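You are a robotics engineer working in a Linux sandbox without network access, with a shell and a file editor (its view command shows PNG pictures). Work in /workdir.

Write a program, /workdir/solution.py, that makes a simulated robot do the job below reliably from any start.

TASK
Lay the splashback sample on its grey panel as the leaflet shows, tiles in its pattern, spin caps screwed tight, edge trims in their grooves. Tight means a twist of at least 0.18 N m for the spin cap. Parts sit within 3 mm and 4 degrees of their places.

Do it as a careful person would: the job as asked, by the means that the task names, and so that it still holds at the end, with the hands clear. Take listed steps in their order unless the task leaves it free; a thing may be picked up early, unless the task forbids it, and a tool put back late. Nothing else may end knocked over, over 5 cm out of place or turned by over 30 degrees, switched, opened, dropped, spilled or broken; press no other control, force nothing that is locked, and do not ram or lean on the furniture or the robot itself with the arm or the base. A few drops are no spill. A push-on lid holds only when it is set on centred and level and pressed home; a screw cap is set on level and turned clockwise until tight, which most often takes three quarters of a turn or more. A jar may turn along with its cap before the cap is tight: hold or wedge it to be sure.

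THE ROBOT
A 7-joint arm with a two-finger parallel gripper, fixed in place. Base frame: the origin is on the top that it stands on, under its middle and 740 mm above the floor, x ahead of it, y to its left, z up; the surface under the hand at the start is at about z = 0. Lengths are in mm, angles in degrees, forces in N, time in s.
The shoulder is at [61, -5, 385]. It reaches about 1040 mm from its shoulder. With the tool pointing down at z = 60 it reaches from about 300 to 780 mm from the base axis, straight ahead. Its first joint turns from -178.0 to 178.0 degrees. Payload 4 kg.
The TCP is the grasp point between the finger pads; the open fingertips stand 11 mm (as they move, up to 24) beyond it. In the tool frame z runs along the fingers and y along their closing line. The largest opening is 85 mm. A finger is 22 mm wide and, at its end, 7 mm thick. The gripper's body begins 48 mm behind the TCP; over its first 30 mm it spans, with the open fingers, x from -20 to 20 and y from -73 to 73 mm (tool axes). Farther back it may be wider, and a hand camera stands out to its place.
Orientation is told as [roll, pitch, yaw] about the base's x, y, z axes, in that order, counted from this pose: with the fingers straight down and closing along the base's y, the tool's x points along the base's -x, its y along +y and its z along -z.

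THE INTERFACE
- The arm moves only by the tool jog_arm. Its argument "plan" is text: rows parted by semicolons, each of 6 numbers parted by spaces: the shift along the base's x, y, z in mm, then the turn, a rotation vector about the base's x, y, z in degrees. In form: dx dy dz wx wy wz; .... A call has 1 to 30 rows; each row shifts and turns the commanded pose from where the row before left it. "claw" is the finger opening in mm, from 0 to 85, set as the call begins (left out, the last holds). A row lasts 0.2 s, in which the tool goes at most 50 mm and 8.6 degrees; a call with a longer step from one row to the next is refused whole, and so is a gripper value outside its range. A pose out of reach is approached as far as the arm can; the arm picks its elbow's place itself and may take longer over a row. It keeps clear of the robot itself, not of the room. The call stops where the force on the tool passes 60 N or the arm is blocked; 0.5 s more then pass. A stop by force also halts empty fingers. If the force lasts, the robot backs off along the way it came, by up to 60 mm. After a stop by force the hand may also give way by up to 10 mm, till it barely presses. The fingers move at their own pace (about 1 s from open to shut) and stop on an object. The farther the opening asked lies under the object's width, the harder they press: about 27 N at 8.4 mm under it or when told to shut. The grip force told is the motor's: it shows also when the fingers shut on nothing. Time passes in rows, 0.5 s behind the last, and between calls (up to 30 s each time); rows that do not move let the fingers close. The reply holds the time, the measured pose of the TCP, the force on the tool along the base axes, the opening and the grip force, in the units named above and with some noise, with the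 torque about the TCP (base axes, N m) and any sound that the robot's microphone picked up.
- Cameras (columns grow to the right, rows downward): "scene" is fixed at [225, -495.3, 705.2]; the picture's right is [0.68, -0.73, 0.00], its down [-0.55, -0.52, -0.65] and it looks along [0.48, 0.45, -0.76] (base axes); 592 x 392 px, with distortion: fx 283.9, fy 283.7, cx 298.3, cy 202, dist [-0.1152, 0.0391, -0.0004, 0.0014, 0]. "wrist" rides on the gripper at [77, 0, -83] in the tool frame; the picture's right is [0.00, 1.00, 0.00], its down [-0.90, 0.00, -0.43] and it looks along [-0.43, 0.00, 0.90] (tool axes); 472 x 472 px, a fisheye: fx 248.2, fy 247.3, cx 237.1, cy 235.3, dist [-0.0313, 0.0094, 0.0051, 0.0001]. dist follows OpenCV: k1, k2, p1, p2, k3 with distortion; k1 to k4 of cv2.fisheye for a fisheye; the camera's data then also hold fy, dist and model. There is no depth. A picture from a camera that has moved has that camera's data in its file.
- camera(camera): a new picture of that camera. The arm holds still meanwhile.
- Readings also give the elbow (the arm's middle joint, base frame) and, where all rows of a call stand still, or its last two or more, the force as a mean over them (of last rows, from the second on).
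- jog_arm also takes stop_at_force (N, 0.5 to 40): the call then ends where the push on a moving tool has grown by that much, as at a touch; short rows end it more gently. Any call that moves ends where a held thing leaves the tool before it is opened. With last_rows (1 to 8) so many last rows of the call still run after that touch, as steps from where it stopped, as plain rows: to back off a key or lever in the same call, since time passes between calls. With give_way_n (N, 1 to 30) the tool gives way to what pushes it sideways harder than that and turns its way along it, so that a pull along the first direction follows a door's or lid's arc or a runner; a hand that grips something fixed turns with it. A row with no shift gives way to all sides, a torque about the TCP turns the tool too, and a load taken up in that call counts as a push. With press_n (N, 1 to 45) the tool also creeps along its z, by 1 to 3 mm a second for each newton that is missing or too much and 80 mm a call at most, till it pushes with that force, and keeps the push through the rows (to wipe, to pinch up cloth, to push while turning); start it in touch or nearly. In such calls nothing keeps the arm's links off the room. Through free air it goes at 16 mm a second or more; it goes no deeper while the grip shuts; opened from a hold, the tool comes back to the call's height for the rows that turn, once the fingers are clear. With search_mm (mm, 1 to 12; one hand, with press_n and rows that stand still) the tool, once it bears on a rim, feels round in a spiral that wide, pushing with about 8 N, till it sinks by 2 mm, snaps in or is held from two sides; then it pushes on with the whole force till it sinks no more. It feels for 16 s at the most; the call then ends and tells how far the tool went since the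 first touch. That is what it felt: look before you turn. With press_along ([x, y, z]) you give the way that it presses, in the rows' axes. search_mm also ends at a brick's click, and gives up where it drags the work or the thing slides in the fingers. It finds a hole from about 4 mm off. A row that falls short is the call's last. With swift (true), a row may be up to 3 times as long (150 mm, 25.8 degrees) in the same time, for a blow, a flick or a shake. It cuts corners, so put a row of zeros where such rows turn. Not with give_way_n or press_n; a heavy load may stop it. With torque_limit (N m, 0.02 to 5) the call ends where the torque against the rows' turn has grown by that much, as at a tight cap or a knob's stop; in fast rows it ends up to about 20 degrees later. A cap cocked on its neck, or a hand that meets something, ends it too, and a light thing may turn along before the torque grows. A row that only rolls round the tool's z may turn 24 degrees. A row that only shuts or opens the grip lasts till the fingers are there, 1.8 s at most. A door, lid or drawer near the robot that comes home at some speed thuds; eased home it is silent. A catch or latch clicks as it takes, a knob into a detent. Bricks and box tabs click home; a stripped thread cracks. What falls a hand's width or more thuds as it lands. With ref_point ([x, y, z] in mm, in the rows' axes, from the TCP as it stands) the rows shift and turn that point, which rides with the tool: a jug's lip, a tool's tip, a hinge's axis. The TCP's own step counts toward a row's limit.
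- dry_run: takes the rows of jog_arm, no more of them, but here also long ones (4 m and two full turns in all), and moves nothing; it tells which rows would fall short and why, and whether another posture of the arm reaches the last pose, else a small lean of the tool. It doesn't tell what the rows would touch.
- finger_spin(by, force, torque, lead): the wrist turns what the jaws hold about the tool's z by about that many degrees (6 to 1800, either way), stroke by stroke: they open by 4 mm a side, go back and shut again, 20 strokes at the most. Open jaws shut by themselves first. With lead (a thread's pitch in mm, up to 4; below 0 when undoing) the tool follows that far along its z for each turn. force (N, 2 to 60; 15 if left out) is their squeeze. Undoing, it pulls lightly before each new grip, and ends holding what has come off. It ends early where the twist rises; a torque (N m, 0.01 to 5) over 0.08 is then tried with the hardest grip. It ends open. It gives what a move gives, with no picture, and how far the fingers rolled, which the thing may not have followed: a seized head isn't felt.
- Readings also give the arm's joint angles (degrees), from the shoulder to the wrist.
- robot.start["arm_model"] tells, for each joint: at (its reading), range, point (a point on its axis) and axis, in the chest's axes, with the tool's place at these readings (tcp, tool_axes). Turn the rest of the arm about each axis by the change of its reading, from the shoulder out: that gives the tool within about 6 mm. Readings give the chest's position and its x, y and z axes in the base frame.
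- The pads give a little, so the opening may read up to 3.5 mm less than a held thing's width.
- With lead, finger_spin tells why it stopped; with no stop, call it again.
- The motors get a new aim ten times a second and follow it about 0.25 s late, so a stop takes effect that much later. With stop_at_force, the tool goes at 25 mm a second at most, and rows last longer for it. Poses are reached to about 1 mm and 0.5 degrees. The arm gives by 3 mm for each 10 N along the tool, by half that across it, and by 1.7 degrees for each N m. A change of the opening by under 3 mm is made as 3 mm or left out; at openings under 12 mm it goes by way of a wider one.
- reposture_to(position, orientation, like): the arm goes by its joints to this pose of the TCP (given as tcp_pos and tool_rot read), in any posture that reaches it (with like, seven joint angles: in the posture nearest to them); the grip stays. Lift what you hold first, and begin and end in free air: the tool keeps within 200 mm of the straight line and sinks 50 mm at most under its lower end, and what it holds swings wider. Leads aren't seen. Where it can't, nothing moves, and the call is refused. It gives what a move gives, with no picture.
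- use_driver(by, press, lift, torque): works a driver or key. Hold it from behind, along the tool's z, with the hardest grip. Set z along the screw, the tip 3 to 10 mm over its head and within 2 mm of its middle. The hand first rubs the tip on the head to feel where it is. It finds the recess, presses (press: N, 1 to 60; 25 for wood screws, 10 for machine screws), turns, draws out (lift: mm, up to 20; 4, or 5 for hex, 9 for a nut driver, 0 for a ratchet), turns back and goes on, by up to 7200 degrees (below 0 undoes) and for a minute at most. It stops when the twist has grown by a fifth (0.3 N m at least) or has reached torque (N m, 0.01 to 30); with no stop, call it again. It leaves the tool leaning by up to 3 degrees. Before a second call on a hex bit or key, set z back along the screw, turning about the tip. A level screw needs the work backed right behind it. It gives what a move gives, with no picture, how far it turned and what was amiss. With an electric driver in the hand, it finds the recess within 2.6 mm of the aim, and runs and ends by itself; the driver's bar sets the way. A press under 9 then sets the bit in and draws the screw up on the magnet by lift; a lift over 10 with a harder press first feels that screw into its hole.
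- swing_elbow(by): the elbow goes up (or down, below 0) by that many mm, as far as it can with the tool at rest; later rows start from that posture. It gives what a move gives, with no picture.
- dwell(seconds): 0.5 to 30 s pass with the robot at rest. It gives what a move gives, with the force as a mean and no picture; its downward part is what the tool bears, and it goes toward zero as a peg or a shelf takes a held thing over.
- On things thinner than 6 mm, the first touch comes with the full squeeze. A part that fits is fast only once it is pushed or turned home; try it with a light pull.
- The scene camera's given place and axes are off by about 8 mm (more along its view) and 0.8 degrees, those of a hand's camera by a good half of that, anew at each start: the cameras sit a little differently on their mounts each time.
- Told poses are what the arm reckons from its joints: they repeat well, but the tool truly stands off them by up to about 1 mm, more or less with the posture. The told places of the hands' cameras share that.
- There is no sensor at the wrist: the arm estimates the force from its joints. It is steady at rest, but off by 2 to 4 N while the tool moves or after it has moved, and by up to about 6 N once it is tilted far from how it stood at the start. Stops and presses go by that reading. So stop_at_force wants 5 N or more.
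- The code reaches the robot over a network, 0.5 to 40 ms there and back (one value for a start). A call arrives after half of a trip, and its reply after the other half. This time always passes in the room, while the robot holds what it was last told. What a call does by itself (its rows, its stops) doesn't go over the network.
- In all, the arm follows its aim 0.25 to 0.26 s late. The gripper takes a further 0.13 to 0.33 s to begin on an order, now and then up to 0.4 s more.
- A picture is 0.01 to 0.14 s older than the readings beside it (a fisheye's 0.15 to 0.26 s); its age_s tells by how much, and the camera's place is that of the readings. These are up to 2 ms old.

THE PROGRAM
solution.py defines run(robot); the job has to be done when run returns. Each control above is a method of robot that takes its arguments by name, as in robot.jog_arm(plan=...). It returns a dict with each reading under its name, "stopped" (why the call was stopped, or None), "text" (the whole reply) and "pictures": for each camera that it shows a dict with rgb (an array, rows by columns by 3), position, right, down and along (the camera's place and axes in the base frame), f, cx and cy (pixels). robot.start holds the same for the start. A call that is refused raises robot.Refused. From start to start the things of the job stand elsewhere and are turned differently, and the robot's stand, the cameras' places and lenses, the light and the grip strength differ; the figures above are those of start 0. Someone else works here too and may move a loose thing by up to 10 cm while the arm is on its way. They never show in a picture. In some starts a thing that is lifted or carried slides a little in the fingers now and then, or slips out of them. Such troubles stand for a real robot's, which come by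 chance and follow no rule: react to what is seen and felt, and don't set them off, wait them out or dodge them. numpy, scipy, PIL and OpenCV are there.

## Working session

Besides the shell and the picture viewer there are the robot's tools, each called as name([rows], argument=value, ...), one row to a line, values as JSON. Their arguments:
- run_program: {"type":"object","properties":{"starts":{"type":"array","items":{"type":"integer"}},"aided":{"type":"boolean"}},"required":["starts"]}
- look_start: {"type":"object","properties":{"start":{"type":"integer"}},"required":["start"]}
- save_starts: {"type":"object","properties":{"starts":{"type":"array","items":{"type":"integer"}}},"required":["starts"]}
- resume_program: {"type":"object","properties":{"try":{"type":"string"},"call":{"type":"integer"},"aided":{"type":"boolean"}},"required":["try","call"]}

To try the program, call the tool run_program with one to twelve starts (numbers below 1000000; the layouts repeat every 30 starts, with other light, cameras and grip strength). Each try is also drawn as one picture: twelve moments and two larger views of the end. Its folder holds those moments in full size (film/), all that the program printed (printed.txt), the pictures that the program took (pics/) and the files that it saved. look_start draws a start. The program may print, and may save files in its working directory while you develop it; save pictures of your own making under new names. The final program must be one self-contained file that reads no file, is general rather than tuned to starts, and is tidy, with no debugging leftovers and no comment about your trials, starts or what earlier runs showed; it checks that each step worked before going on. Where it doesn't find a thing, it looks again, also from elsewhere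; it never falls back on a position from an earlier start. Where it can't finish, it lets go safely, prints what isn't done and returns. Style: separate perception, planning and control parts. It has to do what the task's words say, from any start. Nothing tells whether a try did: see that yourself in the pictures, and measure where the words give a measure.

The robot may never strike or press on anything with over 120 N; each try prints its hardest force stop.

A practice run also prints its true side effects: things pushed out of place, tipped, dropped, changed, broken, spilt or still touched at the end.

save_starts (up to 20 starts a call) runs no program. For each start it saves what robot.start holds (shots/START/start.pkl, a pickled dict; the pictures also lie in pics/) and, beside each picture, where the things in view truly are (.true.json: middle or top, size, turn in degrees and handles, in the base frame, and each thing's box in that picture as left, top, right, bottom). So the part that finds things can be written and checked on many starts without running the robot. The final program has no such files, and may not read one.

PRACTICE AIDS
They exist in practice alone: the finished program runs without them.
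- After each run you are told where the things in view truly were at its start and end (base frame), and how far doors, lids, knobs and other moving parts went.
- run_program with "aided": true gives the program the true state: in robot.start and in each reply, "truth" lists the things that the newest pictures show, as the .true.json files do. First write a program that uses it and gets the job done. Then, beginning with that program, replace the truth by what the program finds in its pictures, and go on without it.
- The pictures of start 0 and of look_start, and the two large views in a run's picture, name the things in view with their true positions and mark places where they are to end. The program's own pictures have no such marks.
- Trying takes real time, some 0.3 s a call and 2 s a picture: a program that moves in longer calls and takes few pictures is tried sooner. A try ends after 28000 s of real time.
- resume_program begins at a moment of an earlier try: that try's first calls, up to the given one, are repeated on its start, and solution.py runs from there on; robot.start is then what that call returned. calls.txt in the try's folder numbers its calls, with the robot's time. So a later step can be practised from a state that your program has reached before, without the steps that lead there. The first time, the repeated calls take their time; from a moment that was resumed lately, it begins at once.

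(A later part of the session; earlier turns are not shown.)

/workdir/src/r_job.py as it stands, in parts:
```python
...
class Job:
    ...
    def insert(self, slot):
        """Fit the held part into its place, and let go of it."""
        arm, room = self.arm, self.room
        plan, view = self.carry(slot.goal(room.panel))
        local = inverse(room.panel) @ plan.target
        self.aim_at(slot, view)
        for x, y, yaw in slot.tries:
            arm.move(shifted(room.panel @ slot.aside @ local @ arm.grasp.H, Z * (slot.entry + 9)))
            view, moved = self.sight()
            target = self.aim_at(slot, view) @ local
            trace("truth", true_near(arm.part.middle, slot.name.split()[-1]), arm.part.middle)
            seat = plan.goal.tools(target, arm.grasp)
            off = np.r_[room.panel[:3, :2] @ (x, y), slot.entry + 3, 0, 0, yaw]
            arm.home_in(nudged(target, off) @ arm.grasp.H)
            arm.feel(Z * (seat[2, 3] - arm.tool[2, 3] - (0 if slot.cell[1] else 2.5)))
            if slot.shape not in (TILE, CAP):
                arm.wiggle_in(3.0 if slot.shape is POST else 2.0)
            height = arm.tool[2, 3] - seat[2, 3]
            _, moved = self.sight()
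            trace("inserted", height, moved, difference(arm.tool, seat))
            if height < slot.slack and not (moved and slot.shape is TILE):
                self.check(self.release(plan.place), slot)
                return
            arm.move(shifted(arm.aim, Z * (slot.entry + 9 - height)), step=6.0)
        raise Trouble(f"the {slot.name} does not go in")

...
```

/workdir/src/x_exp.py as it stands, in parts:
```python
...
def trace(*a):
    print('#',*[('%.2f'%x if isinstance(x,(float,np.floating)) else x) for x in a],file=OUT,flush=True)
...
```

run_program(starts=[23,26,27,0], aided=true)

```text
start 23: the program ran to its end; ended at 940 s after 605 calls; force stops 6, the hardest at 61 N; side effects: splash tile blue is still touched; picture: runs/013_start23/film.png
truly, at the start (base frame, mm): cement backer panel middle [360.0, -41.0, 12.0], turned -138.0 degrees; green splashback tile middle [588.0, 359.0, 14.0], turned 151.0 degrees; cream splashback tile middle [536.0, 271.0, 14.0], turned -35.0 degrees; blue splashback tile middle [499.0, 183.0, 14.0], turned -43.0 degrees; cream splashback tile middle [638.0, 168.0, 14.0], turned -43.0 degrees; blue splashback tile middle [582.0, 107.0, 14.0], turned -43.0 degrees; green splashback tile middle [694.0, 229.0, 14.0], turned -43.0 degrees; blue splashback tile middle [665.0, 31.0, 14.0], turned -43.0 degrees; green splashback tile middle [785.0, 165.0, 14.0], turned 81.0 degrees; cream splashback tile middle [751.0, 47.0, 14.0], turned -34.0 degrees; spacer post middle [50.0, -171.0, 31.0], turned -11.0 degrees; spacer post middle [135.0, -265.0, 31.0], turned -138.0 degrees; spacer post middle [100.0, -228.0, 31.0], turned -116.0 degrees; spacer post middle [286.0, -400.0, 31.0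], turned 39.0 degrees; short edge trim middle [60.0, -319.0, 23.0], turned -48.0 degrees; short edge trim middle [162.0, -362.0, 23.0], turned -48.0 degrees
truly, at the end (base frame, mm): cement backer panel middle [359.0, -40.0, 12.0], turned -138.0 degrees; green splashback tile middle [588.0, 359.0, 14.0], turned 151.0 degrees; cream splashback tile middle [536.0, 271.0, 14.0], turned -35.0 degrees; blue splashback tile middle [357.0, -41.0, 72.0], turned 45.0 degrees; cream splashback tile middle [638.0, 168.0, 14.0], turned -43.0 degrees; blue splashback tile middle [546.0, 152.0, 59.0], turned 59.0 degrees; green splashback tile middle [694.0, 229.0, 14.0], turned -43.0 degrees; spacer post middle [302.0, -55.0, 40.0], turned 42.0 degrees; spacer post middle [338.0, -95.0, 40.0], turned -48.0 degrees; spacer post middle [415.0, -25.0, 40.0], turned 132.0 degrees; short edge trim middle [60.0, -319.0, 23.0], turned -48.0 degrees; short edge trim middle [162.0, -362.0, 23.0], turned -48.0 degrees; long edge trim middle [60.0, -387.0, 23.0], turned -48.0 degrees; spin cap middle [124.0, -145.0, 21.0], turned -34.0 degrees; spin cap middle [149.0, -203.0, 21.0], turned -63.0 degrees; spin cap middle [197.0, -287.0, 21.0], turned 42.0 degrees
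middle centre tile: the hand was stopped
middle centre tile: the tile cannot be put down as it is held
middle centre tile: the hand was stopped
middle centre tile: the tile cannot be put down as it is held
middle centre tile: the hand was stopped
middle centre tile: the tile cannot be put down as it is held
middle centre tile: the hand was stopped
middle centre tile: the hand was stopped
middle centre tile: the hand was stopped
middle centre tile: the tile cannot be put down as it is held
                                                                     ~~~~~~~~~~~~^^
  File "solution.py", line 1896, in assemble
    raise Trouble("too many tries")
<run_path>.Trouble: too many tries

start 26: the program ran to its end; ended at 948 s after 585 calls; force stops 3, the hardest at 65 N; side effects: none; picture: runs/013_start26/film.png
truly, at the start (base frame, mm): cement backer panel middle [360.0, 43.0, 12.0], turned -43.0 degrees; green splashback tile middle [28.0, 298.0, 14.0], turned 120.0 degrees; cream splashback tile middle [118.0, 252.0, 14.0], turned 45.0 degrees; blue splashback tile middle [177.0, 194.0, 14.0], turned 45.0 degrees; cream splashback tile middle [198.0, 332.0, 14.0], turned 45.0 degrees; blue splashback tile middle [262.0, 291.0, 14.0], turned -119.0 degrees; green splashback tile middle [93.0, 392.0, 14.0], turned -96.0 degrees; blue splashback tile middle [373.0, 398.0, 14.0], turned 52.0 degrees; green splashback tile middle [173.0, 474.0, 14.0], turned -32.0 degrees; cream splashback tile middle [278.0, 412.0, 14.0], turned 45.0 degrees; spacer post middle [564.0, -198.0, 31.0], turned -49.0 degrees; spacer post middle [600.0, -5.0, 10.0], turned 51.0 degrees; spacer post middle [762.0, 8.0, 31.0], turned 58.0 degrees; spacer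 post middle [823.0, -98.0, 31.0], turned -18.0 degrees; short edge trim middle [677.0, -223.0, 23.0], turned 41.0 degrees; short edge trim middle [723.0, -123.0, 23.0], turned 41.0 degrees
truly, at the end (base frame, mm): cement backer panel middle [359.0, 43.0, 12.0], turned -43.0 degrees; green splashback tile middle [28.0, 298.0, 14.0], turned 120.0 degrees; cream splashback tile middle [118.0, 252.0, 14.0], turned 45.0 degrees; blue splashback tile middle [571.0, 65.0, 50.0], turned 44.0 degrees; cream splashback tile middle [198.0, 332.0, 14.0], turned 45.0 degrees; blue splashback tile middle [629.0, -195.0, 28.0], turned -170.0 degrees; green splashback tile middle [93.0, 392.0, 14.0], turned -96.0 degrees; blue splashback tile middle [373.0, 398.0, 14.0], turned 52.0 degrees; green splashback tile middle [173.0, 474.0, 14.0], turned -32.0 degrees; cream splashback tile middle [278.0, 412.0, 14.0], turned 45.0 degrees; spacer post middle [339.0, 98.0, 40.0], turned 48.0 degrees; spacer post middle [378.0, -13.0, 40.0], turned -43.0 degrees; spacer post middle [415.0, 27.0, 40.0], turned 48.0 degrees; spacer post middle [302.0, 58.0, 40.0], turned 137.0 degrees; short edge trim middle [677.0, -222.0, 23.0], turned 41.0 degrees; short edge trim middle [725.0, -121.0, 23.0], turned 40.0 degrees
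middle centre tile: the hand was stopped
middle centre tile: the tile cannot be put down as it is held
middle centre tile: there is no clear way
middle centre tile: the short trim cannot be taken as planned
middle centre tile: the hand was stopped
middle centre tile: the tile cannot be put down as it is held
middle centre tile: the hand was stopped
middle centre tile: the tile cannot be put down as it is held
middle centre tile: the part slipped out of the fingers
                                                                     ~~~~~~~~~~~~^^
  File "solution.py", line 1896, in assemble
    raise Trouble("too many tries")
<run_path>.Trouble: too many tries

start 27: the program ran to its end; ended at 1090 s after 702 calls; force stops 1, the hardest at 67 N; side effects: none; picture: runs/013_start27/film.png
truly, at the start (base frame, mm): cement backer panel middle [332.0, 169.0, 12.0], turned -45.0 degrees; green splashback tile middle [-98.0, 405.0, 10.0], turned -9.0 degrees; cream splashback tile middle [47.0, 323.0, 14.0], turned 45.0 degrees; blue splashback tile middle [106.0, 264.0, 14.0], turned 45.0 degrees; cream splashback tile middle [127.0, 403.0, 14.0], turned 45.0 degrees; blue splashback tile middle [186.0, 344.0, 14.0], turned 45.0 degrees; green splashback tile middle [32.0, 442.0, 14.0], turned 102.0 degrees; blue splashback tile middle [266.0, 424.0, 14.0], turned 45.0 degrees; green splashback tile middle [114.0, 570.0, 12.0], turned 149.0 degrees; cream splashback tile middle [207.0, 483.0, 14.0], turned 45.0 degrees; spacer post middle [463.0, -126.0, 31.0], turned -126.0 degrees; spacer post middle [621.0, 80.0, 31.0], turned -86.0 degrees; spacer post middle [733.0, -19.0, 31.0], turned -48.0 degrees; spacer post middle [595.0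, -15.0, 31.0], turned 7.0 degrees; short edge trim middle [611.0, -128.0, 23.0], turned 44.0 degrees; short edge trim middle [650.0, -25.0, 23.0], turned 44.0 degrees
truly, at the end (base frame, mm): cement backer panel middle [353.0, 175.0, 12.0], turned -43.0 degrees; green splashback tile middle [-98.0, 405.0, 10.0], turned -9.0 degrees; cream splashback tile middle [47.0, 323.0, 14.0], turned 45.0 degrees; blue splashback tile middle [106.0, 264.0, 14.0], turned 45.0 degrees; cream splashback tile middle [127.0, 403.0, 14.0], turned 45.0 degrees; green splashback tile middle [32.0, 442.0, 14.0], turned 102.0 degrees; green splashback tile middle [114.0, 570.0, 12.0], turned 149.0 degrees; cream splashback tile middle [207.0, 483.0, 14.0], turned 45.0 degrees; spacer post middle [409.0, 159.0, 40.0], turned -135.0 degrees; spacer post middle [372.0, 120.0, 40.0], turned -43.0 degrees; spacer post middle [296.0, 191.0, 40.0], turned -43.0 degrees; short edge trim middle [618.0, -139.0, 23.0], turned 41.0 degrees; short edge trim middle [664.0, -39.0, 23.0], turned 40.0 degrees; long edge trim middle [657.0, -212.0, 9.0], turned -143.0 degrees; spin cap middle [303.0, -77.0, 12.0], turned 25.0 degrees; spin cap middle [531.0, -23.0, 21.0], turned -49.0 degrees
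middle centre tile: the hand was stopped
middle centre tile: the part slipped out of the fingers
middle centre tile: the part slipped out of the fingers
middle centre tile: the part slipped out of the fingers
middle centre tile: the part slipped out of the fingers
middle centre tile: the part slipped out of the fingers
middle centre tile: the part slipped out of the fingers
middle centre tile: the hand was stopped
far right post: the hand was stopped
                                                                     ~~~~~~~~~~~~^^
  File "solution.py", line 1896, in assemble
    raise Trouble("too many tries")
<run_path>.Trouble: too many tries

start 0: the program ran to its end; ended at 1574 s after 1007 calls; force stops 2, the hardest at 74 N; side effects: none; picture: runs/013_start0/film.png
truly, at the start (base frame, mm): cement backer panel middle [261.0, 118.0, 12.0], turned -80.0 degrees; green splashback tile middle [73.0, 483.0, 5.0], turned 75.0 degrees; cream splashback tile middle [212.0, 445.0, 14.0], turned 0.0 degrees; blue splashback tile middle [212.0, 362.0, 14.0], turned 0.0 degrees; cream splashback tile middle [325.0, 445.0, 14.0], turned 0.0 degrees; blue splashback tile middle [325.0, 362.0, 14.0], turned 0.0 degrees; green splashback tile middle [325.0, 528.0, 14.0], turned 0.0 degrees; blue splashback tile middle [438.0, 362.0, 14.0], turned 0.0 degrees; green splashback tile middle [471.0, 527.0, 14.0], turned 14.0 degrees; cream splashback tile middle [438.0, 445.0, 14.0], turned 0.0 degrees; spacer post middle [209.0, -146.0, 31.0], turned -27.0 degrees; spacer post middle [423.0, -279.0, 31.0], turned -51.0 degrees; spacer post middle [313.0, -143.0, 31.0], turned -145.0 degrees; spacer post middle [509.0, -226.0, 27.0], turned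 49.0 degrees; short edge trim middle [280.0, -287.0, 23.0], turned 0.0 degrees; short edge trim middle [423.0, -165.0, 22.0], turned 89.0 degrees
truly, at the end (base frame, mm): cement backer panel middle [263.0, 105.0, 12.0], turned -81.0 degrees; green splashback tile middle [73.0, 483.0, 5.0], turned 75.0 degrees; cream splashback tile middle [146.0, 489.0, 15.0], turned 179.0 degrees; blue splashback tile middle [78.0, 344.0, 5.0], turned -158.0 degrees; cream splashback tile middle [325.0, 445.0, 14.0], turned 0.0 degrees; green splashback tile middle [325.0, 528.0, 14.0], turned 0.0 degrees; blue splashback tile middle [438.0, 362.0, 14.0], turned 0.0 degrees; green splashback tile middle [471.0, 527.0, 14.0], turned 14.0 degrees; cream splashback tile middle [438.0, 445.0, 14.0], turned 0.0 degrees; spacer post middle [402.0, 262.0, 22.0], turned 61.0 degrees; spacer post middle [282.0, 161.0, 40.0], turned 99.0 degrees; spacer post middle [321.0, 57.0, 33.0], turned -80.0 degrees; spacer post middle [229.0, 152.0, 40.0], turned -171.0 degrees; short edge trim middle [280.0, -287.0, 23.0], turned 0.0 degrees; short edge trim middle [423.0, -165.0, 22.0], turned 89.0 degrees; long edge trim middle [330.0, -333.0, 23.0], turned 0.0 degrees
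near left post: there is no clear way
near left post: there is no clear way
near left post: the post is no longer where it was
middle centre tile: the panel is no longer where it was
middle centre tile: the part slipped out of the fingers
middle left tile: the hand was stopped
far right post: the far right post is not in its place
far right post: the short trim cannot be taken as planned
far right post: the post is no longer where it was
far right post: the hand was stopped
                                                                     ~~~~~~~~~~~~^^
  File "solution.py", line 1896, in assemble
    raise Trouble("too many tries")
<run_path>.Trouble: too many tries
```

```bash
cd /workdir && grep -m1 -A42 "===== middle centre" runs/013_start23/trace.txt | cut -c1-260 | grep -v "pic \|repo"
```

```text
# ===== middle centre tile 212
# plan 2.82 slot 0.00 0.00 50
   213 jog_ 384.6 [384.2, 28.6, 107.7] [0.0, -0.1, 45.9] F [-1.1, -0.8, 0.3] M 0.04 g 85.2 0.1  {'claw': 85.0}   
# pick blue [498.49 183.55  12.66] 0.48 0.79 [-0.14 -0.14 -1.34  0.35  0.33 -0.22] T[499.0, 183.0, 14.0] y-43 t0
   220 jog_ 393.8 [488.0, 193.6, 84.9] [0.1, 0.0, 137.7] F [0.5, 0.2, 0.0] M -0.03 g 72.4 0.1  {'claw': 72.0}   
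   221 jog_ 394.5 [488.3, 192.5, 83.7] [-0.1, -0.6, 137.7] F [-1.0, -0.5, 0.1] M 0.0 g 72.4 0.0    
   222 jog_ 397.0 [488.3, 192.9, 33.6] [0.0, -0.6, 137.7] F [-0.8, -0.4, 1.8] M 0.02 g 72.4 0.1  {'stop_at_force': 9.0}  
   223 jog_ 398.9 [488.5, 193.0, 33.6] [0.0, -0.6, 137.7] F [-1.3, -0.4, 3.2] M 0.05 g 50.0 32.9  {'claw': 0.0}   
   224 jog_ 401.0 [487.9, 192.7, 89.0] [0.0, -0.6, 137.7] F [-0.8, -0.2, -2.5] M 0.0 g 50.0 32.5    
# sight 0.65 [-0.33  0.05 -0.44 -0.03 -0.47 -0.07]
# sight 0.71 [ 0.39  0.36 -0.49 -0.02  0.33  0.14]
# panel 0.65 [ 0.01  0.3  -0.21  0.    0.   -0.01]
   232 jog_ 410.3 [369.4, -29.3, 95.7] [0.0, 0.5, 42.4] F [-0.4, -1.1, 0.4] M 0.07 g 50.0 32.5    
# sight 0.78 [-0.1  -0.19 -0.41 -0.02  0.16  0.01]
# panel 0.66 [-0.37 -0.62  0.27  0.    0.    0.02]
# truth T[359.0, -39.0, 77.0] y-138 t1 [358.82 -38.65  76.31]
   235 jog_ 414.8 [368.0, -41.8, 59.1] [32.9, -26.3, 34.3] F [-3.3, 9.4, 32.6] M -0.68 g 50.8 32.9    
   236 jog_ 416.6 [367.6, -42.1, 59.1] [32.9, -26.8, 34.2] F [-2.8, -0.7, 6.7] M -0.19 g 50.8 32.3   stopped in row 5: the force on the tool passed its limit at 60 N (the readings are from after the stop); the commanded pose is now the measured one  stops so f
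# TROUBLE the hand was stopped
# ===== middle centre tile 236
   237 jog_ 417.5 [367.2, -42.2, 88.9] [32.8, -26.8, 34.3] F [-1.8, -0.5, 1.1] M -0.1 g 50.8 32.9     stops so far: 1, the hardest at 60 N
# sight 0.35 [ 0.5   0.95 -5.16  0.34 23.28 -0.06]
# TROUBLE the tile cannot be put down as it is held
# ===== middle centre tile 239
   240 jog_ 420.0 [367.2, -42.0, 119.1] [32.9, -26.8, 34.3] F [-2.7, -0.8, 1.0] M -0.26 g 50.8 33.3     stops so far: 1, the hardest at 60 N
# sight 0.39 [ 0.22  0.44 -0.07  0.2  -0.15 -0.23]
# sight 0.36 [-0.11 -0.19  0.07  0.12  0.1  -0.4 ]
   247 jog_ 431.5 [399.2, 279.0, 64.6] [-1.2, 66.9, -107.5] F [-1.7, -2.5, 3.9] M -0.09 g 50.8 32.5     stops so far: 1, the hardest at 60 N
```

```bash
cd /workdir && sed -i 's/off = np.r_\[room.panel\[:3, :2\] @ (x, y), slot.entry + 3, 0, 0, yaw\]/off = np.r_[room.panel[:2, :2] @ (x, y), slot.entry + 3, 0, 0, yaw]/' src/r_job.py && cat > tr.sh <<'E'
#!/bin/bash
# tr.sh run start : the trace without moves
grep -h "^#\|REFUSED\|Error" /workdir/runs/$1_start$2/trace.txt | grep -v "${3:-^# sight\|^# panel\|^# truth}" | cut -c3-${4:-170}
E
chmod +x tr.sh; ./tr.sh 013 0 | head -52
```

```text
calibrate 0.69 [ 3.12 -2.34 -0.27  0.04  0.21  0.2 ] [260.16 118.4   24.  ] -80.49
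survey {}
===== far left post 53
plan 2.54 slot 0.00 0.00 12.50
pick post [ 423.05 -278.69   30.5 ] 0.00 0.56 [ 0.09  0.1   0.    0.    0.   -0.75] T[423.0, -279.0, 31.0] y-51 t0
inserted -2.39 True [-1.73  4.37  2.39 -7.56 -0.32  0.15]
RESULT far left post 0.38 [-0.32 -0.15 -3.41  1.08  2.52  1.98] [278.02 172.7   37.07] T[278.0, 172.0, 45.0] y107 t20
===== far left post 92
plan 2.64 slot 2.74 0.00 12.50
pick post [277.41 173.62  45.5 ] 0.00 0.32 [-0.84 -0.08  8.41 -2.67  0.62 -0.85] T[278.0, 172.0, 45.0] y107 t20
inserted -1.89 False [ 0.12  1.77  1.89 -3.73 -1.93  3.44]
RESULT far left post 0.53 [-0.57  0.2   0.    0.   -0.    1.76] [280.31 172.7   40.5 ] T[280.0, 173.0, 40.0] y99 t0
===== far left post 128
===== far right post 128
plan 3.86 slot 10.00 10.00 12.50
pick post [ 312.56 -142.86   30.5 ] 0.00 0.64 [-0.83  0.04 -0.    0.    0.   -1.03] T[313.0, -143.0, 31.0] y-145 t0
inserted -5.38 True [ 0.52  5.89  5.38 -9.57 -4.38 -1.7 ]
RESULT far right post 0.39 [-2.07  0.05  3.42  0.05  5.38  0.22] [296.33  69.92  43.82] T[297.0, 69.0, 43.0] y-80 t14
===== far right post 164
plan 2.70 slot 7.20 10.00 12.50
pick post [296.55  69.65  44.15] 11.50 0.56 [-0.34  1.94  0.67  5.95  1.52 -0.27] T[297.0, 69.0, 43.0] y-80 t14
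pick post [296.49  69.18  43.5 ] 13.21 0.61 [-0.09  0.17 -0.51  1.75 -0.06  0.62] T[297.0, 69.0, 43.0] y-80 t14
inserted -0.87 True [-2.59  6.59  0.87 -8.53  0.16  0.99]
RESULT far right post 0.37 [ 0.55 -0.35  0.   -0.   -0.    7.77] [296.29  69.35  40.5 ] T[296.0, 69.0, 44.0] y-70 t17
===== far right post 203
plan 3.16 slot 10.00 10.00 14
pick post [296.69  69.33  45.2 ] 9.52 0.58 [ 2.11  3.1   4.99  8.24 -4.76  2.83] T[296.0, 69.0, 44.0] y-70 t17
pick post [294.48  68.33  43.3 ] 17.64 0.63 [ 0.84  0.32 -1.18  3.79 -8.21 -0.96] T[296.0, 69.0, 44.0] y-70 t17
pick post [295.41  68.2   45.04] 17.34 0.57 [ 0.86 -0.22  1.7  -0.56 -0.11  1.38] T[296.0, 69.0, 44.0] y-70 t17
inserted -2.28 True [-0.71  4.05  2.28 -6.11  1.2  -1.16]
RESULT far right post 0.38 [-0.23 -1.01  0.    0.    0.    0.2 ] [295.67  70.29  40.5 ] T[297.0, 70.0, 43.0] y-80 t16
===== far right post 248
===== near left post 248
plan 5.57 slot 8.11 20.00 12.50
pick post [ 509.2  -225.36   28.2 ] 29.02 0.62 [-0.73 -0.42  0.77  0.14  0.94  0.14] T[509.0, -226.0, 27.0] y49 t29
TROUBLE there is no clear way
===== near left post 262
TROUBLE there is no clear way
===== near left post 265
put down post [401.4  265.47  21.5 ] T[401.0, 265.0, 39.0] y-151 t0
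===== near left post 297
plan 2.76 slot 10.00 10.00 12.50
TROUBLE the post is no longer where it was
===== near left post 307
OUT far right post [-0.14 -1.24  5.    0.   -0.   -0.37]
===== far right post 325
plan 3.17 slot 10.00 10.00 12.50
pick post [294.66  69.88  40.5 ] 0.00 0.44 [-0.67 -0.59 -5.    0.   -0.    2.16] T[297.0, 70.0, 43.0] y-80 t16
inserted -6.86 True [ 0.57  5.21  6.86 -9.51 -5.77 -1.06]
RESULT far right post 0.35 [-0.4  -0.1   5.    0.    0.    0.46] [296.11  70.39  45.5 ] T[297.0, 69.0, 43.0] y-80 t14
===== far right post 361
plan 3.08 slot 10.00 10.00 12.50
```

```bash
cd /workdir && ./tr.sh 013 26 | head -30; grep -h "REFUSED" runs/013*/trace.txt | cut -c1-250 | head
```

```text
calibrate 0.71 [ 1.07 -0.17 -0.81  0.13  0.09  0.18] [360.33  42.29  24.  ] -43.09
survey {}
===== far left post 52
plan 1.54 slot 0.00 0.00 12.50
pick post [ 564.02 -198.09   30.5 ] 0.00 0.59 [-0.02  0.46 -0.    0.    0.    1.19] T[564.0, -198.0, 31.0] y-49 t0
inserted -1.76 True [-1.89  4.8   1.76 -7.62  1.21 -0.17]
RESULT far left post 0.43 [-0.42 -0.13  0.   -0.    0.   -1.26] [339.34  97.2   40.5 ] T[340.0, 97.0, 40.0] y47 t0
===== far left post 90
===== far right post 90
plan 2.94 slot 0.00 0.00 12.50
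pick post [762.    8.3  30.5] 0.00 0.54 [-0.63  0.12  0.    0.    0.   -0.03] T[762.0, 8.0, 31.0] y58 t0
inserted -1.29 False [-0.39  1.8   1.29 -7.1  -0.64  0.15]
RESULT far right post 0.52 [ 0.19  0.32  0.    0.   -0.   -0.84] [416.17  26.94  40.5 ] T[416.0, 27.0, 40.0] y47 t0
===== far right post 133
===== near left post 133
plan 5.63 slot 10.00 10.00 12.50
pick post [823.13 -97.95  30.5 ] 0.00 0.55 [ 0.14  0.19  0.    0.   -0.    1.36] T[823.0, -98.0, 31.0] y-18 t0
inserted 1.07 False [-0.89  4.64 -1.07 -5.75 -0.59 -1.82]
RESULT near left post 0.48 [ 0.29 -0.25  0.    0.    0.   -1.24] [302.01  56.87  40.5 ] T[302.0, 57.0, 40.0] y137 t0
===== near left post 175
===== near right post 175
plan 6.15 park 23.43 32.00 14
pick post [600.    -4.21  10.13] 98.76 0.71 [-0.72  0.3  -1.12  1.18 -1.16 -0.35] T[600.0, -5.0, 10.0] y51 t99
put down post [ 392.37 -217.46   13.  ] T[393.0, -218.0, 32.0] y6 t89
===== near right post 203
plan 8.23 park 44.00 46.00 14
pick post [ 392.26 -216.05   13.  ] 90.00 0.67 [-0.05  1.41 -0.    0.   -0.    0.16] T[393.0, -219.0, 10.0] y7 t99
put down post [ 410.4  -235.57   21.5 ] T[411.0, -234.0, 41.0] y-75 t1
===== near right post 238
plan 1.86 slot 0.00 0.00 12.50
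   REFUSED reposture_to [ 406. -218.  230.] [ -14.   22.   -0.  127. -121.  -29.   66.] it found no way there; nothing moved
   REFUSED reposture_to [103. 248. 187.] [ 80.  18.  -0. 139.   0.  23.  85.] it found no way there; nothing moved
```

```bash
cd /workdir && wc -l src/*.py && cat src/a_head.py src/b_shapes.py
```

```text
    90 src/a_head.py
   253 src/b_shapes.py
   104 src/c_cam.py
    84 src/d_fit.py
   136 src/e_find.py
   272 src/f_room.py
    69 src/k_kin.py
    74 src/l_route.py
   140 src/m_grasp.py
   186 src/n_plan.py
   121 src/p_arm.py
   381 src/r_job.py
    61 src/x_exp.py
  1971 total
"""Lay the splashback sample: posts, three rows of tiles, spin caps, edge trims.

Lengths are in mm, angles in degrees, poses are 4 x 4 matrices in the base frame.
The file has five parts: geometry, perception, planning, control and the job itself.
"""
import collections
import functools
import itertools

import cv2
import numpy as np
from scipy import ndimage
from scipy.optimize import least_squares, linear_sum_assignment
from scipy.spatial.transform import Rotation

# ======================================================================== geometry

X, Y, Z = np.eye(3)
TOOL_DOWN = np.diag([-1.0, 1.0, -1.0])


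def unit(v):
    v = np.asarray(v, float)
    return v / (np.linalg.norm(v, axis=-1, keepdims=True) + 1e-12)


def turn(axis, degrees=1.0):
    """Rotation matrix for the rotation vector axis * degrees."""
    return Rotation.from_rotvec(np.asarray(axis, float) * degrees, degrees=True).as_matrix()


def turn_vector(R):
    return Rotation.from_matrix(R).as_rotvec(degrees=True)


def pose(p=(0, 0, 0), R=np.eye(3)):
    T = np.eye(4)
    T[:3, :3], T[:3, 3] = R, p
    return T


def flat_pose(x, y, z, yaw):
    return pose((x, y, z), turn(Z, yaw))


def inverse(T):
    return pose(-T[:3, :3].T @ T[:3, 3], T[:3, :3].T)


def apply(T, points):
    return np.asarray(points, float) @ T[:3, :3].T + T[:3, 3]


def shifted(T, d):
    """The pose moved along the base axes."""
    return pose(T[:3, 3] + d, T[:3, :3])


def yaw_of(T):
    return np.degrees(np.arctan2(T[1, 0], T[0, 0]))


def tilt_of(T):
    return np.degrees(np.arccos(np.clip(T[2, 2], -1, 1)))


def difference(A, B):
    """Shift and rotation vector, in base axes, that take pose A to pose B."""
    return np.r_[B[:3, 3] - A[:3, 3], turn_vector(B[:3, :3] @ A[:3, :3].T)]


def apart(A, B):
    """Distance and angle between two poses."""
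    d = difference(A, B)
    return np.linalg.norm(d[:3]), np.linalg.norm(d[3:])


def between(A, B, share):
    d = difference(A, B) * share
    return pose(A[:3, 3] + d[:3], turn(d[3:]) @ A[:3, :3])


def pointing_down(p, yaw):
    return pose(p, turn(Z, yaw) @ TOOL_DOWN)


def fingertip(gap):
    """How far the fingertips stand beyond the TCP; they swing forward as they shut."""
    return np.sqrt(57.15 ** 2 - (gap / 2 - 5.3) ** 2) - 32.4


class Box:
    """A box: its pose and half its size."""
    CORNERS = np.array(list(itertools.product((-1, 1), repeat=3)), float)

    def __init__(self, T, half):
        self.T, self.half = T, np.array(half, float)
        reach = np.abs(T[:3, :3]) @ self.half
        self.low, self.high = T[:3, 3] - reach, T[:3, 3] + reach

    @staticmethod
    def span(x, y, z):
        ends = np.array([x, y, z], float)
        return Box(pose(ends.mean(1)), np.abs(ends[:, 1] - ends[:, 0]) / 2)

    @staticmethod
    def bar(a, b, width, thickness):
        """A bar between two points (y, z) of the plane x = 0."""
        d = np.subtract(b, a)
        R = turn(X, -np.degrees(np.arctan2(d[0], d[1])))
        return Box(pose(np.r_[0, np.add(a, b) / 2], R), (width / 2, thickness / 2, np.hypot(*d) / 2 + thickness / 2))

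    def moved(self, T):
        return Box(T @ self.T, self.half)

    def grown(self, margin):
        return Box(self.T, self.half + margin)

    def corners(self):
        return apply(self.T, self.CORNERS * self.half)

    def _grid(self, step, bounds):
        ticks = [np.linspace(-1, 1, int(np.ceil(2 * h / step)) + 1) for h in self.half]
        grid = np.stack(np.meshgrid(*ticks), -1).reshape(-1, 3)
        return apply(self.T, grid[np.sum(np.abs(grid) > 0.999, 1) >= bounds] * self.half)

    def outline(self, step):
        return self._grid(step, 2)

    def surface(self, step):
        return self._grid(step, 1)

    def distance(self, points):
        """Signed distance of the points from the box."""
        d = np.abs((points - self.T[:3, 3]) @ self.T[:3, :3]) - self.half
        return np.linalg.norm(np.maximum(d, 0), axis=-1) + np.minimum(d.max(-1), 0)

    def hides(self, points, eye):
        """Whether the box lies between the eye and each point."""
        local, eye = apply(inverse(self.T), points), apply(inverse(self.T), eye)
        half, ray = self.half - 0.15, eye - local + 1e-9
        a, b = (-half - local) / ray, (half - local) / ray
        return np.maximum(np.minimum(a, b).max(1), 0) < np.minimum(np.maximum(a, b).min(1), 1)


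def clearance(points, boxes, enough=30.0):
    """The least distance of the points from the table and the boxes, or `enough` if it is more."""
    least = min(enough, points[:, 2].min())
    low, high = points.min(0), points.max(0)
    for box in boxes:
        margin = max(least, 0)
        if np.all(box.low - margin < high) and np.all(box.high + margin > low):
            near = points[points[:, 2] < box.high[2] + margin]
            least = min(least, box.distance(near).min(initial=least))
    return least


CAMERA, CAMERA_AXIS = np.array([77.0, 0.0, -83.0]), np.array([-0.43, 0.0, 0.90])     # the hand's camera, in the tool frame


@functools.lru_cache(None)
def hand_boxes(gap):
    """The hand in the tool frame: pads, finger links, body, then the three things fixed to the wrist."""
    tip, y = fingertip(gap), gap / 2
    knuckle = np.array([y + 7.4, tip - 50])
    crank = np.array([65.0 + 3 * (85 - gap) / 85, -92 + 0.27 * (85 - gap)])
    boxes = []
    for s in (1, -1):
        mirror = np.array([s, 1])
        boxes += [Box.span((-11, 11), (s * y, s * (y + 7.3)), (tip - 38, tip)),
                  Box.span((-8, 8), (s * (y + 7), s * (y + 13.5)), (tip - 45, tip - 9)),
                  Box.bar(mirror * knuckle, mirror * (knuckle + [18, -7]), 30, 15),
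                  Box.bar(mirror * knuckle, mirror * [12.7, -83], 39, 13),
                  Box.bar(mirror * (knuckle + [18, -7]), mirror * crank, 36, 14)]
    return boxes + [Box.span((-30, 30), (-43, 43), (-100, -68)), Box.span((-39, 39), (-45, 45), (-175, -84)),
                    Box.span((38, 104), (-24, 24), (-122, -72)), Box.span((-60, -38), (-30, 30), (-140, -82)),
                    Box.span((38, 92), (-48, 48), (-185, -135))]


class Shape:
    """A rigid thing: boxes for its bulk, and points on the edges that a camera can see.

    Each edge point has a direction along the edge, the normals of its two faces, and a
    direction in which the picture gets brighter (zero if that is not known).
    """

    def __init__(self, name, boxes, step=2.0):
        self.name, self.boxes, self.step = name, boxes, step
        self.hiders = boxes
        self.edges = np.zeros((0, 5, 3))
        self.rounded = np.zeros(0, bool)
        self.beyond = np.zeros((0, 3))      # points just off its ends, where its colour must stop

    def points(self):
        return np.concatenate([box.surface(5.0) for box in self.boxes])

    def middle(self):
        return (self.points.min(0) + self.points.max(0)) / 2

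    def stands_tall(self, T):
        return np.ptp(self.points @ T[2, :3]) > 90

    def skin(self, T):
        """Points well inside the faces that look up when the thing lies at the pose T."""
        axis = np.argmax(np.abs(T[2, :3]))
        up, points = np.eye(3)[axis] * np.sign(T[2, axis]), []
        for box in self.boxes:
            inner = Box(box.T, np.maximum(box.half - 2.5, 0.01)).surface(max(4.0, box.half.max() / 6))
            height = inner @ up
            points.append(inner[height > height.max() - 0.1] + 2 * up)
        return apply(T, np.concatenate(points))

    def resting(self, R, x, y, floor):
        """The pose in which it is turned by R, with its middle over (x, y) and its lowest point on the floor."""
        middle = R @ self.middle
        return pose((x - middle[0], y - middle[1], floor - np.min(self.points @ R[2])), R)

    def line(self, a, b, face=Z, other=Z, brighter=(0, 0, 0), rounded=False):
        a, b = np.array(a, float), np.array(b, float)
        count = max(1, int(round(np.linalg.norm(b - a) / self.step)))
        points = a + np.outer((np.arange(count) + 0.5) / count, b - a)
        rest = np.tile([unit(b - a), face, other, brighter], (count, 1, 1))
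        self.edges = np.r_[self.edges, np.concatenate([points[:, None], rest], 1)]
        self.rounded = np.r_[self.rounded, np.full(count, rounded)]

    def rectangle(self, x, y, z, outside=0):
        """The outline of a flat mark; `outside` is 1 if its surroundings are brighter."""
        for s, u, v in zip((-1, 1), x, y):
            self.line((u, y[0], z), (u, y[1], z), brighter=outside * s * X)
            self.line((x[0], v, z), (x[1], v, z), brighter=outside * s * Y)

    def box_edges(self, box, keep=lambda middle: True, bevel=0.0):
        """The box's edges; with a bevel, the two faces at an edge each end that much short of it."""
        for axis, s, t in itertools.product(range(3), (-1, 1), (-1, 1)):
            along, u, v = np.roll(np.eye(3), -axis, 0) * [[1], [s], [t]]
            middle, reach = box.T[:3, 3] + (u + v) * box.half, along * (box.half - bevel)
            for face, other, inward in ((u, u, v), (v, v, u)) if bevel else ((u, v, u),):
                if keep(middle):
                    self.line(middle - bevel * inward - reach, middle - bevel * inward + reach, face, other)

    def visible(self, eye):
        """The edge points that show from the eye, which is given in the thing's frame."""
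        sight = unit(eye - self.edges[:, 0])
        a, b = np.sum(sight * self.edges[:, 2], 1), np.sum(sight * self.edges[:, 3], 1)
        edges = self.edges[np.where(self.rounded, a * b < 0, np.maximum(a, b) > 0.12)]
        for box in self.hiders:
            edges = edges[~box.hides(edges[:, 0], eye)]
        return edges


# The panel's frame lies in its top face: x along it, y from the worktop edge to the leaflet.
# A part's frame lies in the middle of its underside, with z up and x along its length.
PANEL_TOP, TRAY_TOP, POCKET, POCKET_DEPTH = 24.0, 9.0, 27.2, 5.0
PITCH = np.array([104.0, 54.0])
POCKETS = [PITCH * (i, j) / 2 for j in (1, -1) for i in (-1, 1)]
SHORT_GROOVES, LONG_GROOVE, GROOVE_WIDTH = [(-161.1, -0.8), (161.1, -0.8)], (0, 85.9), 4.2
POST_HEIGHT, TILE_HEIGHT, CAP_HEIGHT, TRIM_HEIGHT, TONGUE = 43.0, 10.0, 24.5, 25.0, 5.0
BISCUIT = 3.0                       # a tile's sides are bare up to this height
SHEET = pose(R=turn(X, 60))         # the leaflet's face, from the middle of its foot


def panel_shape():
    shape = Shape("panel", [Box.span((-175, 175), (-105, 105), (-PANEL_TOP, 0))], 3.0)
    ends = np.array([-0.5, 0.5])
    for x, y in POCKETS:
        shape.rectangle(x + POCKET * ends, y + POCKET * ends, 0, 1)
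    for x, y in SHORT_GROOVES:
        shape.rectangle(x + GROOVE_WIDTH * ends, y + 136.8 * ends, 0, 1)
    shape.rectangle(281.3 * ends, LONG_GROOVE[1] + GROOVE_WIDTH * ends, 0, 1)
    shape.rectangle((-55.4, 55.4), (-102.7, -88.2), 0)
    shape.step = 6.0
    shape.rectangle((-175.3, 175.3), (-105, 105.1), 0)
    return shape


def leaflet_shape():
    shape = Shape("leaflet", [], 10.0)
    shape.rectangle((-214.5, 214.5), (0, 305), 0)
    shape.step = 3.0
    shape.rectangle((45, 161), (13, 82.5), 0, 1)
    shape.edges = shape.edges @ SHEET[:3, :3].T
    return shape


def post_shape():
    base, arm, tip, half, neck = Box.span((-13, 13), (-13, 13), (0, 4)), 7.0, 5.6, 1.5, POST_HEIGHT - 2.5
    shape = Shape("post", [base, Box.span((-arm, arm), (-half, half), (4, POST_HEIGHT)),
                           Box.span((-half, half), (-arm, arm), (4, POST_HEIGHT))], 1.2)
    shape.hiders = [base] + [Box(box.T, box.half - np.where(box.half > 2, 1.0, 0)) for box in shape.boxes[1:]]
    shape.box_edges(base)
    for u, v in ((X, Y), (Y, X), (-X, Y), (-Y, X)):
        top = Z * POST_HEIGHT
        shape.line(u * tip - v * half + top, u * tip + v * half + top, Z, Z, -u)
        for side in (v, -v):
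            shape.line((u + side) * half + top, u * tip + side * half + top, Z, Z, -side)
            shape.line(u * arm + side * half + Z * 4, u * arm + side * half + Z * neck, u, side)
    return shape


def cap_shape():
    shape = Shape("cap", [Box(flat_pose(0, 0, CAP_HEIGHT / 2, yaw), (13.2, 4.6, CAP_HEIGHT / 2)) for yaw in (0, 45, 90, 135)], 3.0)
    shape.hiders = []
    count = 32
    for angle in np.arange(count) * 360 / count:
        out, before, after = (turn(Z, angle + k * 180 / count) @ X for k in (0, -1, 1))
        side = np.cross(Z, out)
        for up, z in ((Z, CAP_HEIGHT), (-Z, 0)):
            shape.line(out * 13.3 - side + Z * z, out * 13.3 + side + Z * z, up, out)
            shape.line(out * 7.8 - side + Z * z, out * 7.8 + side + Z * z, up, up, out)
        shape.line(out * 14, out * 14 + Z * CAP_HEIGHT, before, after, rounded=True)
    return shape


def tile_shape():
    shape = Shape("tile", [Box.span((-50, 50), (-25, 25), (0, TILE_HEIGHT))], 2.5)
    shape.box_edges(shape.boxes[0], bevel=0.3)
    for out, along in ((X * 50, Y * 25), (-X * 50, Y * 25), (Y * 25, X * 50), (-Y * 25, X * 50)):
        shape.line(out - along + Z * BISCUIT, out + along + Z * BISCUIT, unit(out), unit(out))
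    return shape


def trim_shape(name, length, tongue):
    shape = Shape(name, [Box.span((-length / 2, length / 2), (-6, 6), (TONGUE, TRIM_HEIGHT)),
                         Box.span((-tongue / 2, tongue / 2), (-1.5, 1.5), (0, TONGUE))], 2.5)
    shape.box_edges(shape.boxes[0], bevel=0.35)
    shape.box_edges(shape.boxes[1], lambda middle: middle[2] < TONGUE - 1)
    shape.beyond = np.array([(s * (length / 2 + d), 0, 20) for s in (-1, 1) for d in (7, 12, 17)])
    return shape


def tray_shape(racks):
    shape = Shape("tray", [Box.span((-114.5, 114.5), (-167.5, 167.5), (0, TRAY_TOP))], 4.0)
    shape.box_edges(shape.boxes[0], lambda middle: middle[2] > TRAY_TOP - 1)
    for x, y in racks:      # two rails, and between them the level at which a trim's tongue hangs
        shape.boxes += [Box.span((x - 7.5, x + 7.5), y, (TRAY_TOP, TRAY_TOP + 6)), Box.span((x - 2, x + 2), y, (TRAY_TOP, TRAY_TOP + 1))]
    return shape


PANEL, LEAFLET, POST, CAP, TILE = panel_shape(), leaflet_shape(), post_shape(), cap_shape(), tile_shape()
SHORT_TRIM, LONG_TRIM = trim_shape("short trim", 156, 136), trim_shape("long trim", 300, 280)
TILE_TRAY, PARTS_TRAY = tray_shape([]), tray_shape([(7, (-10, 110)), (52, (-110, 10)), (97, (-130, 130))])
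```

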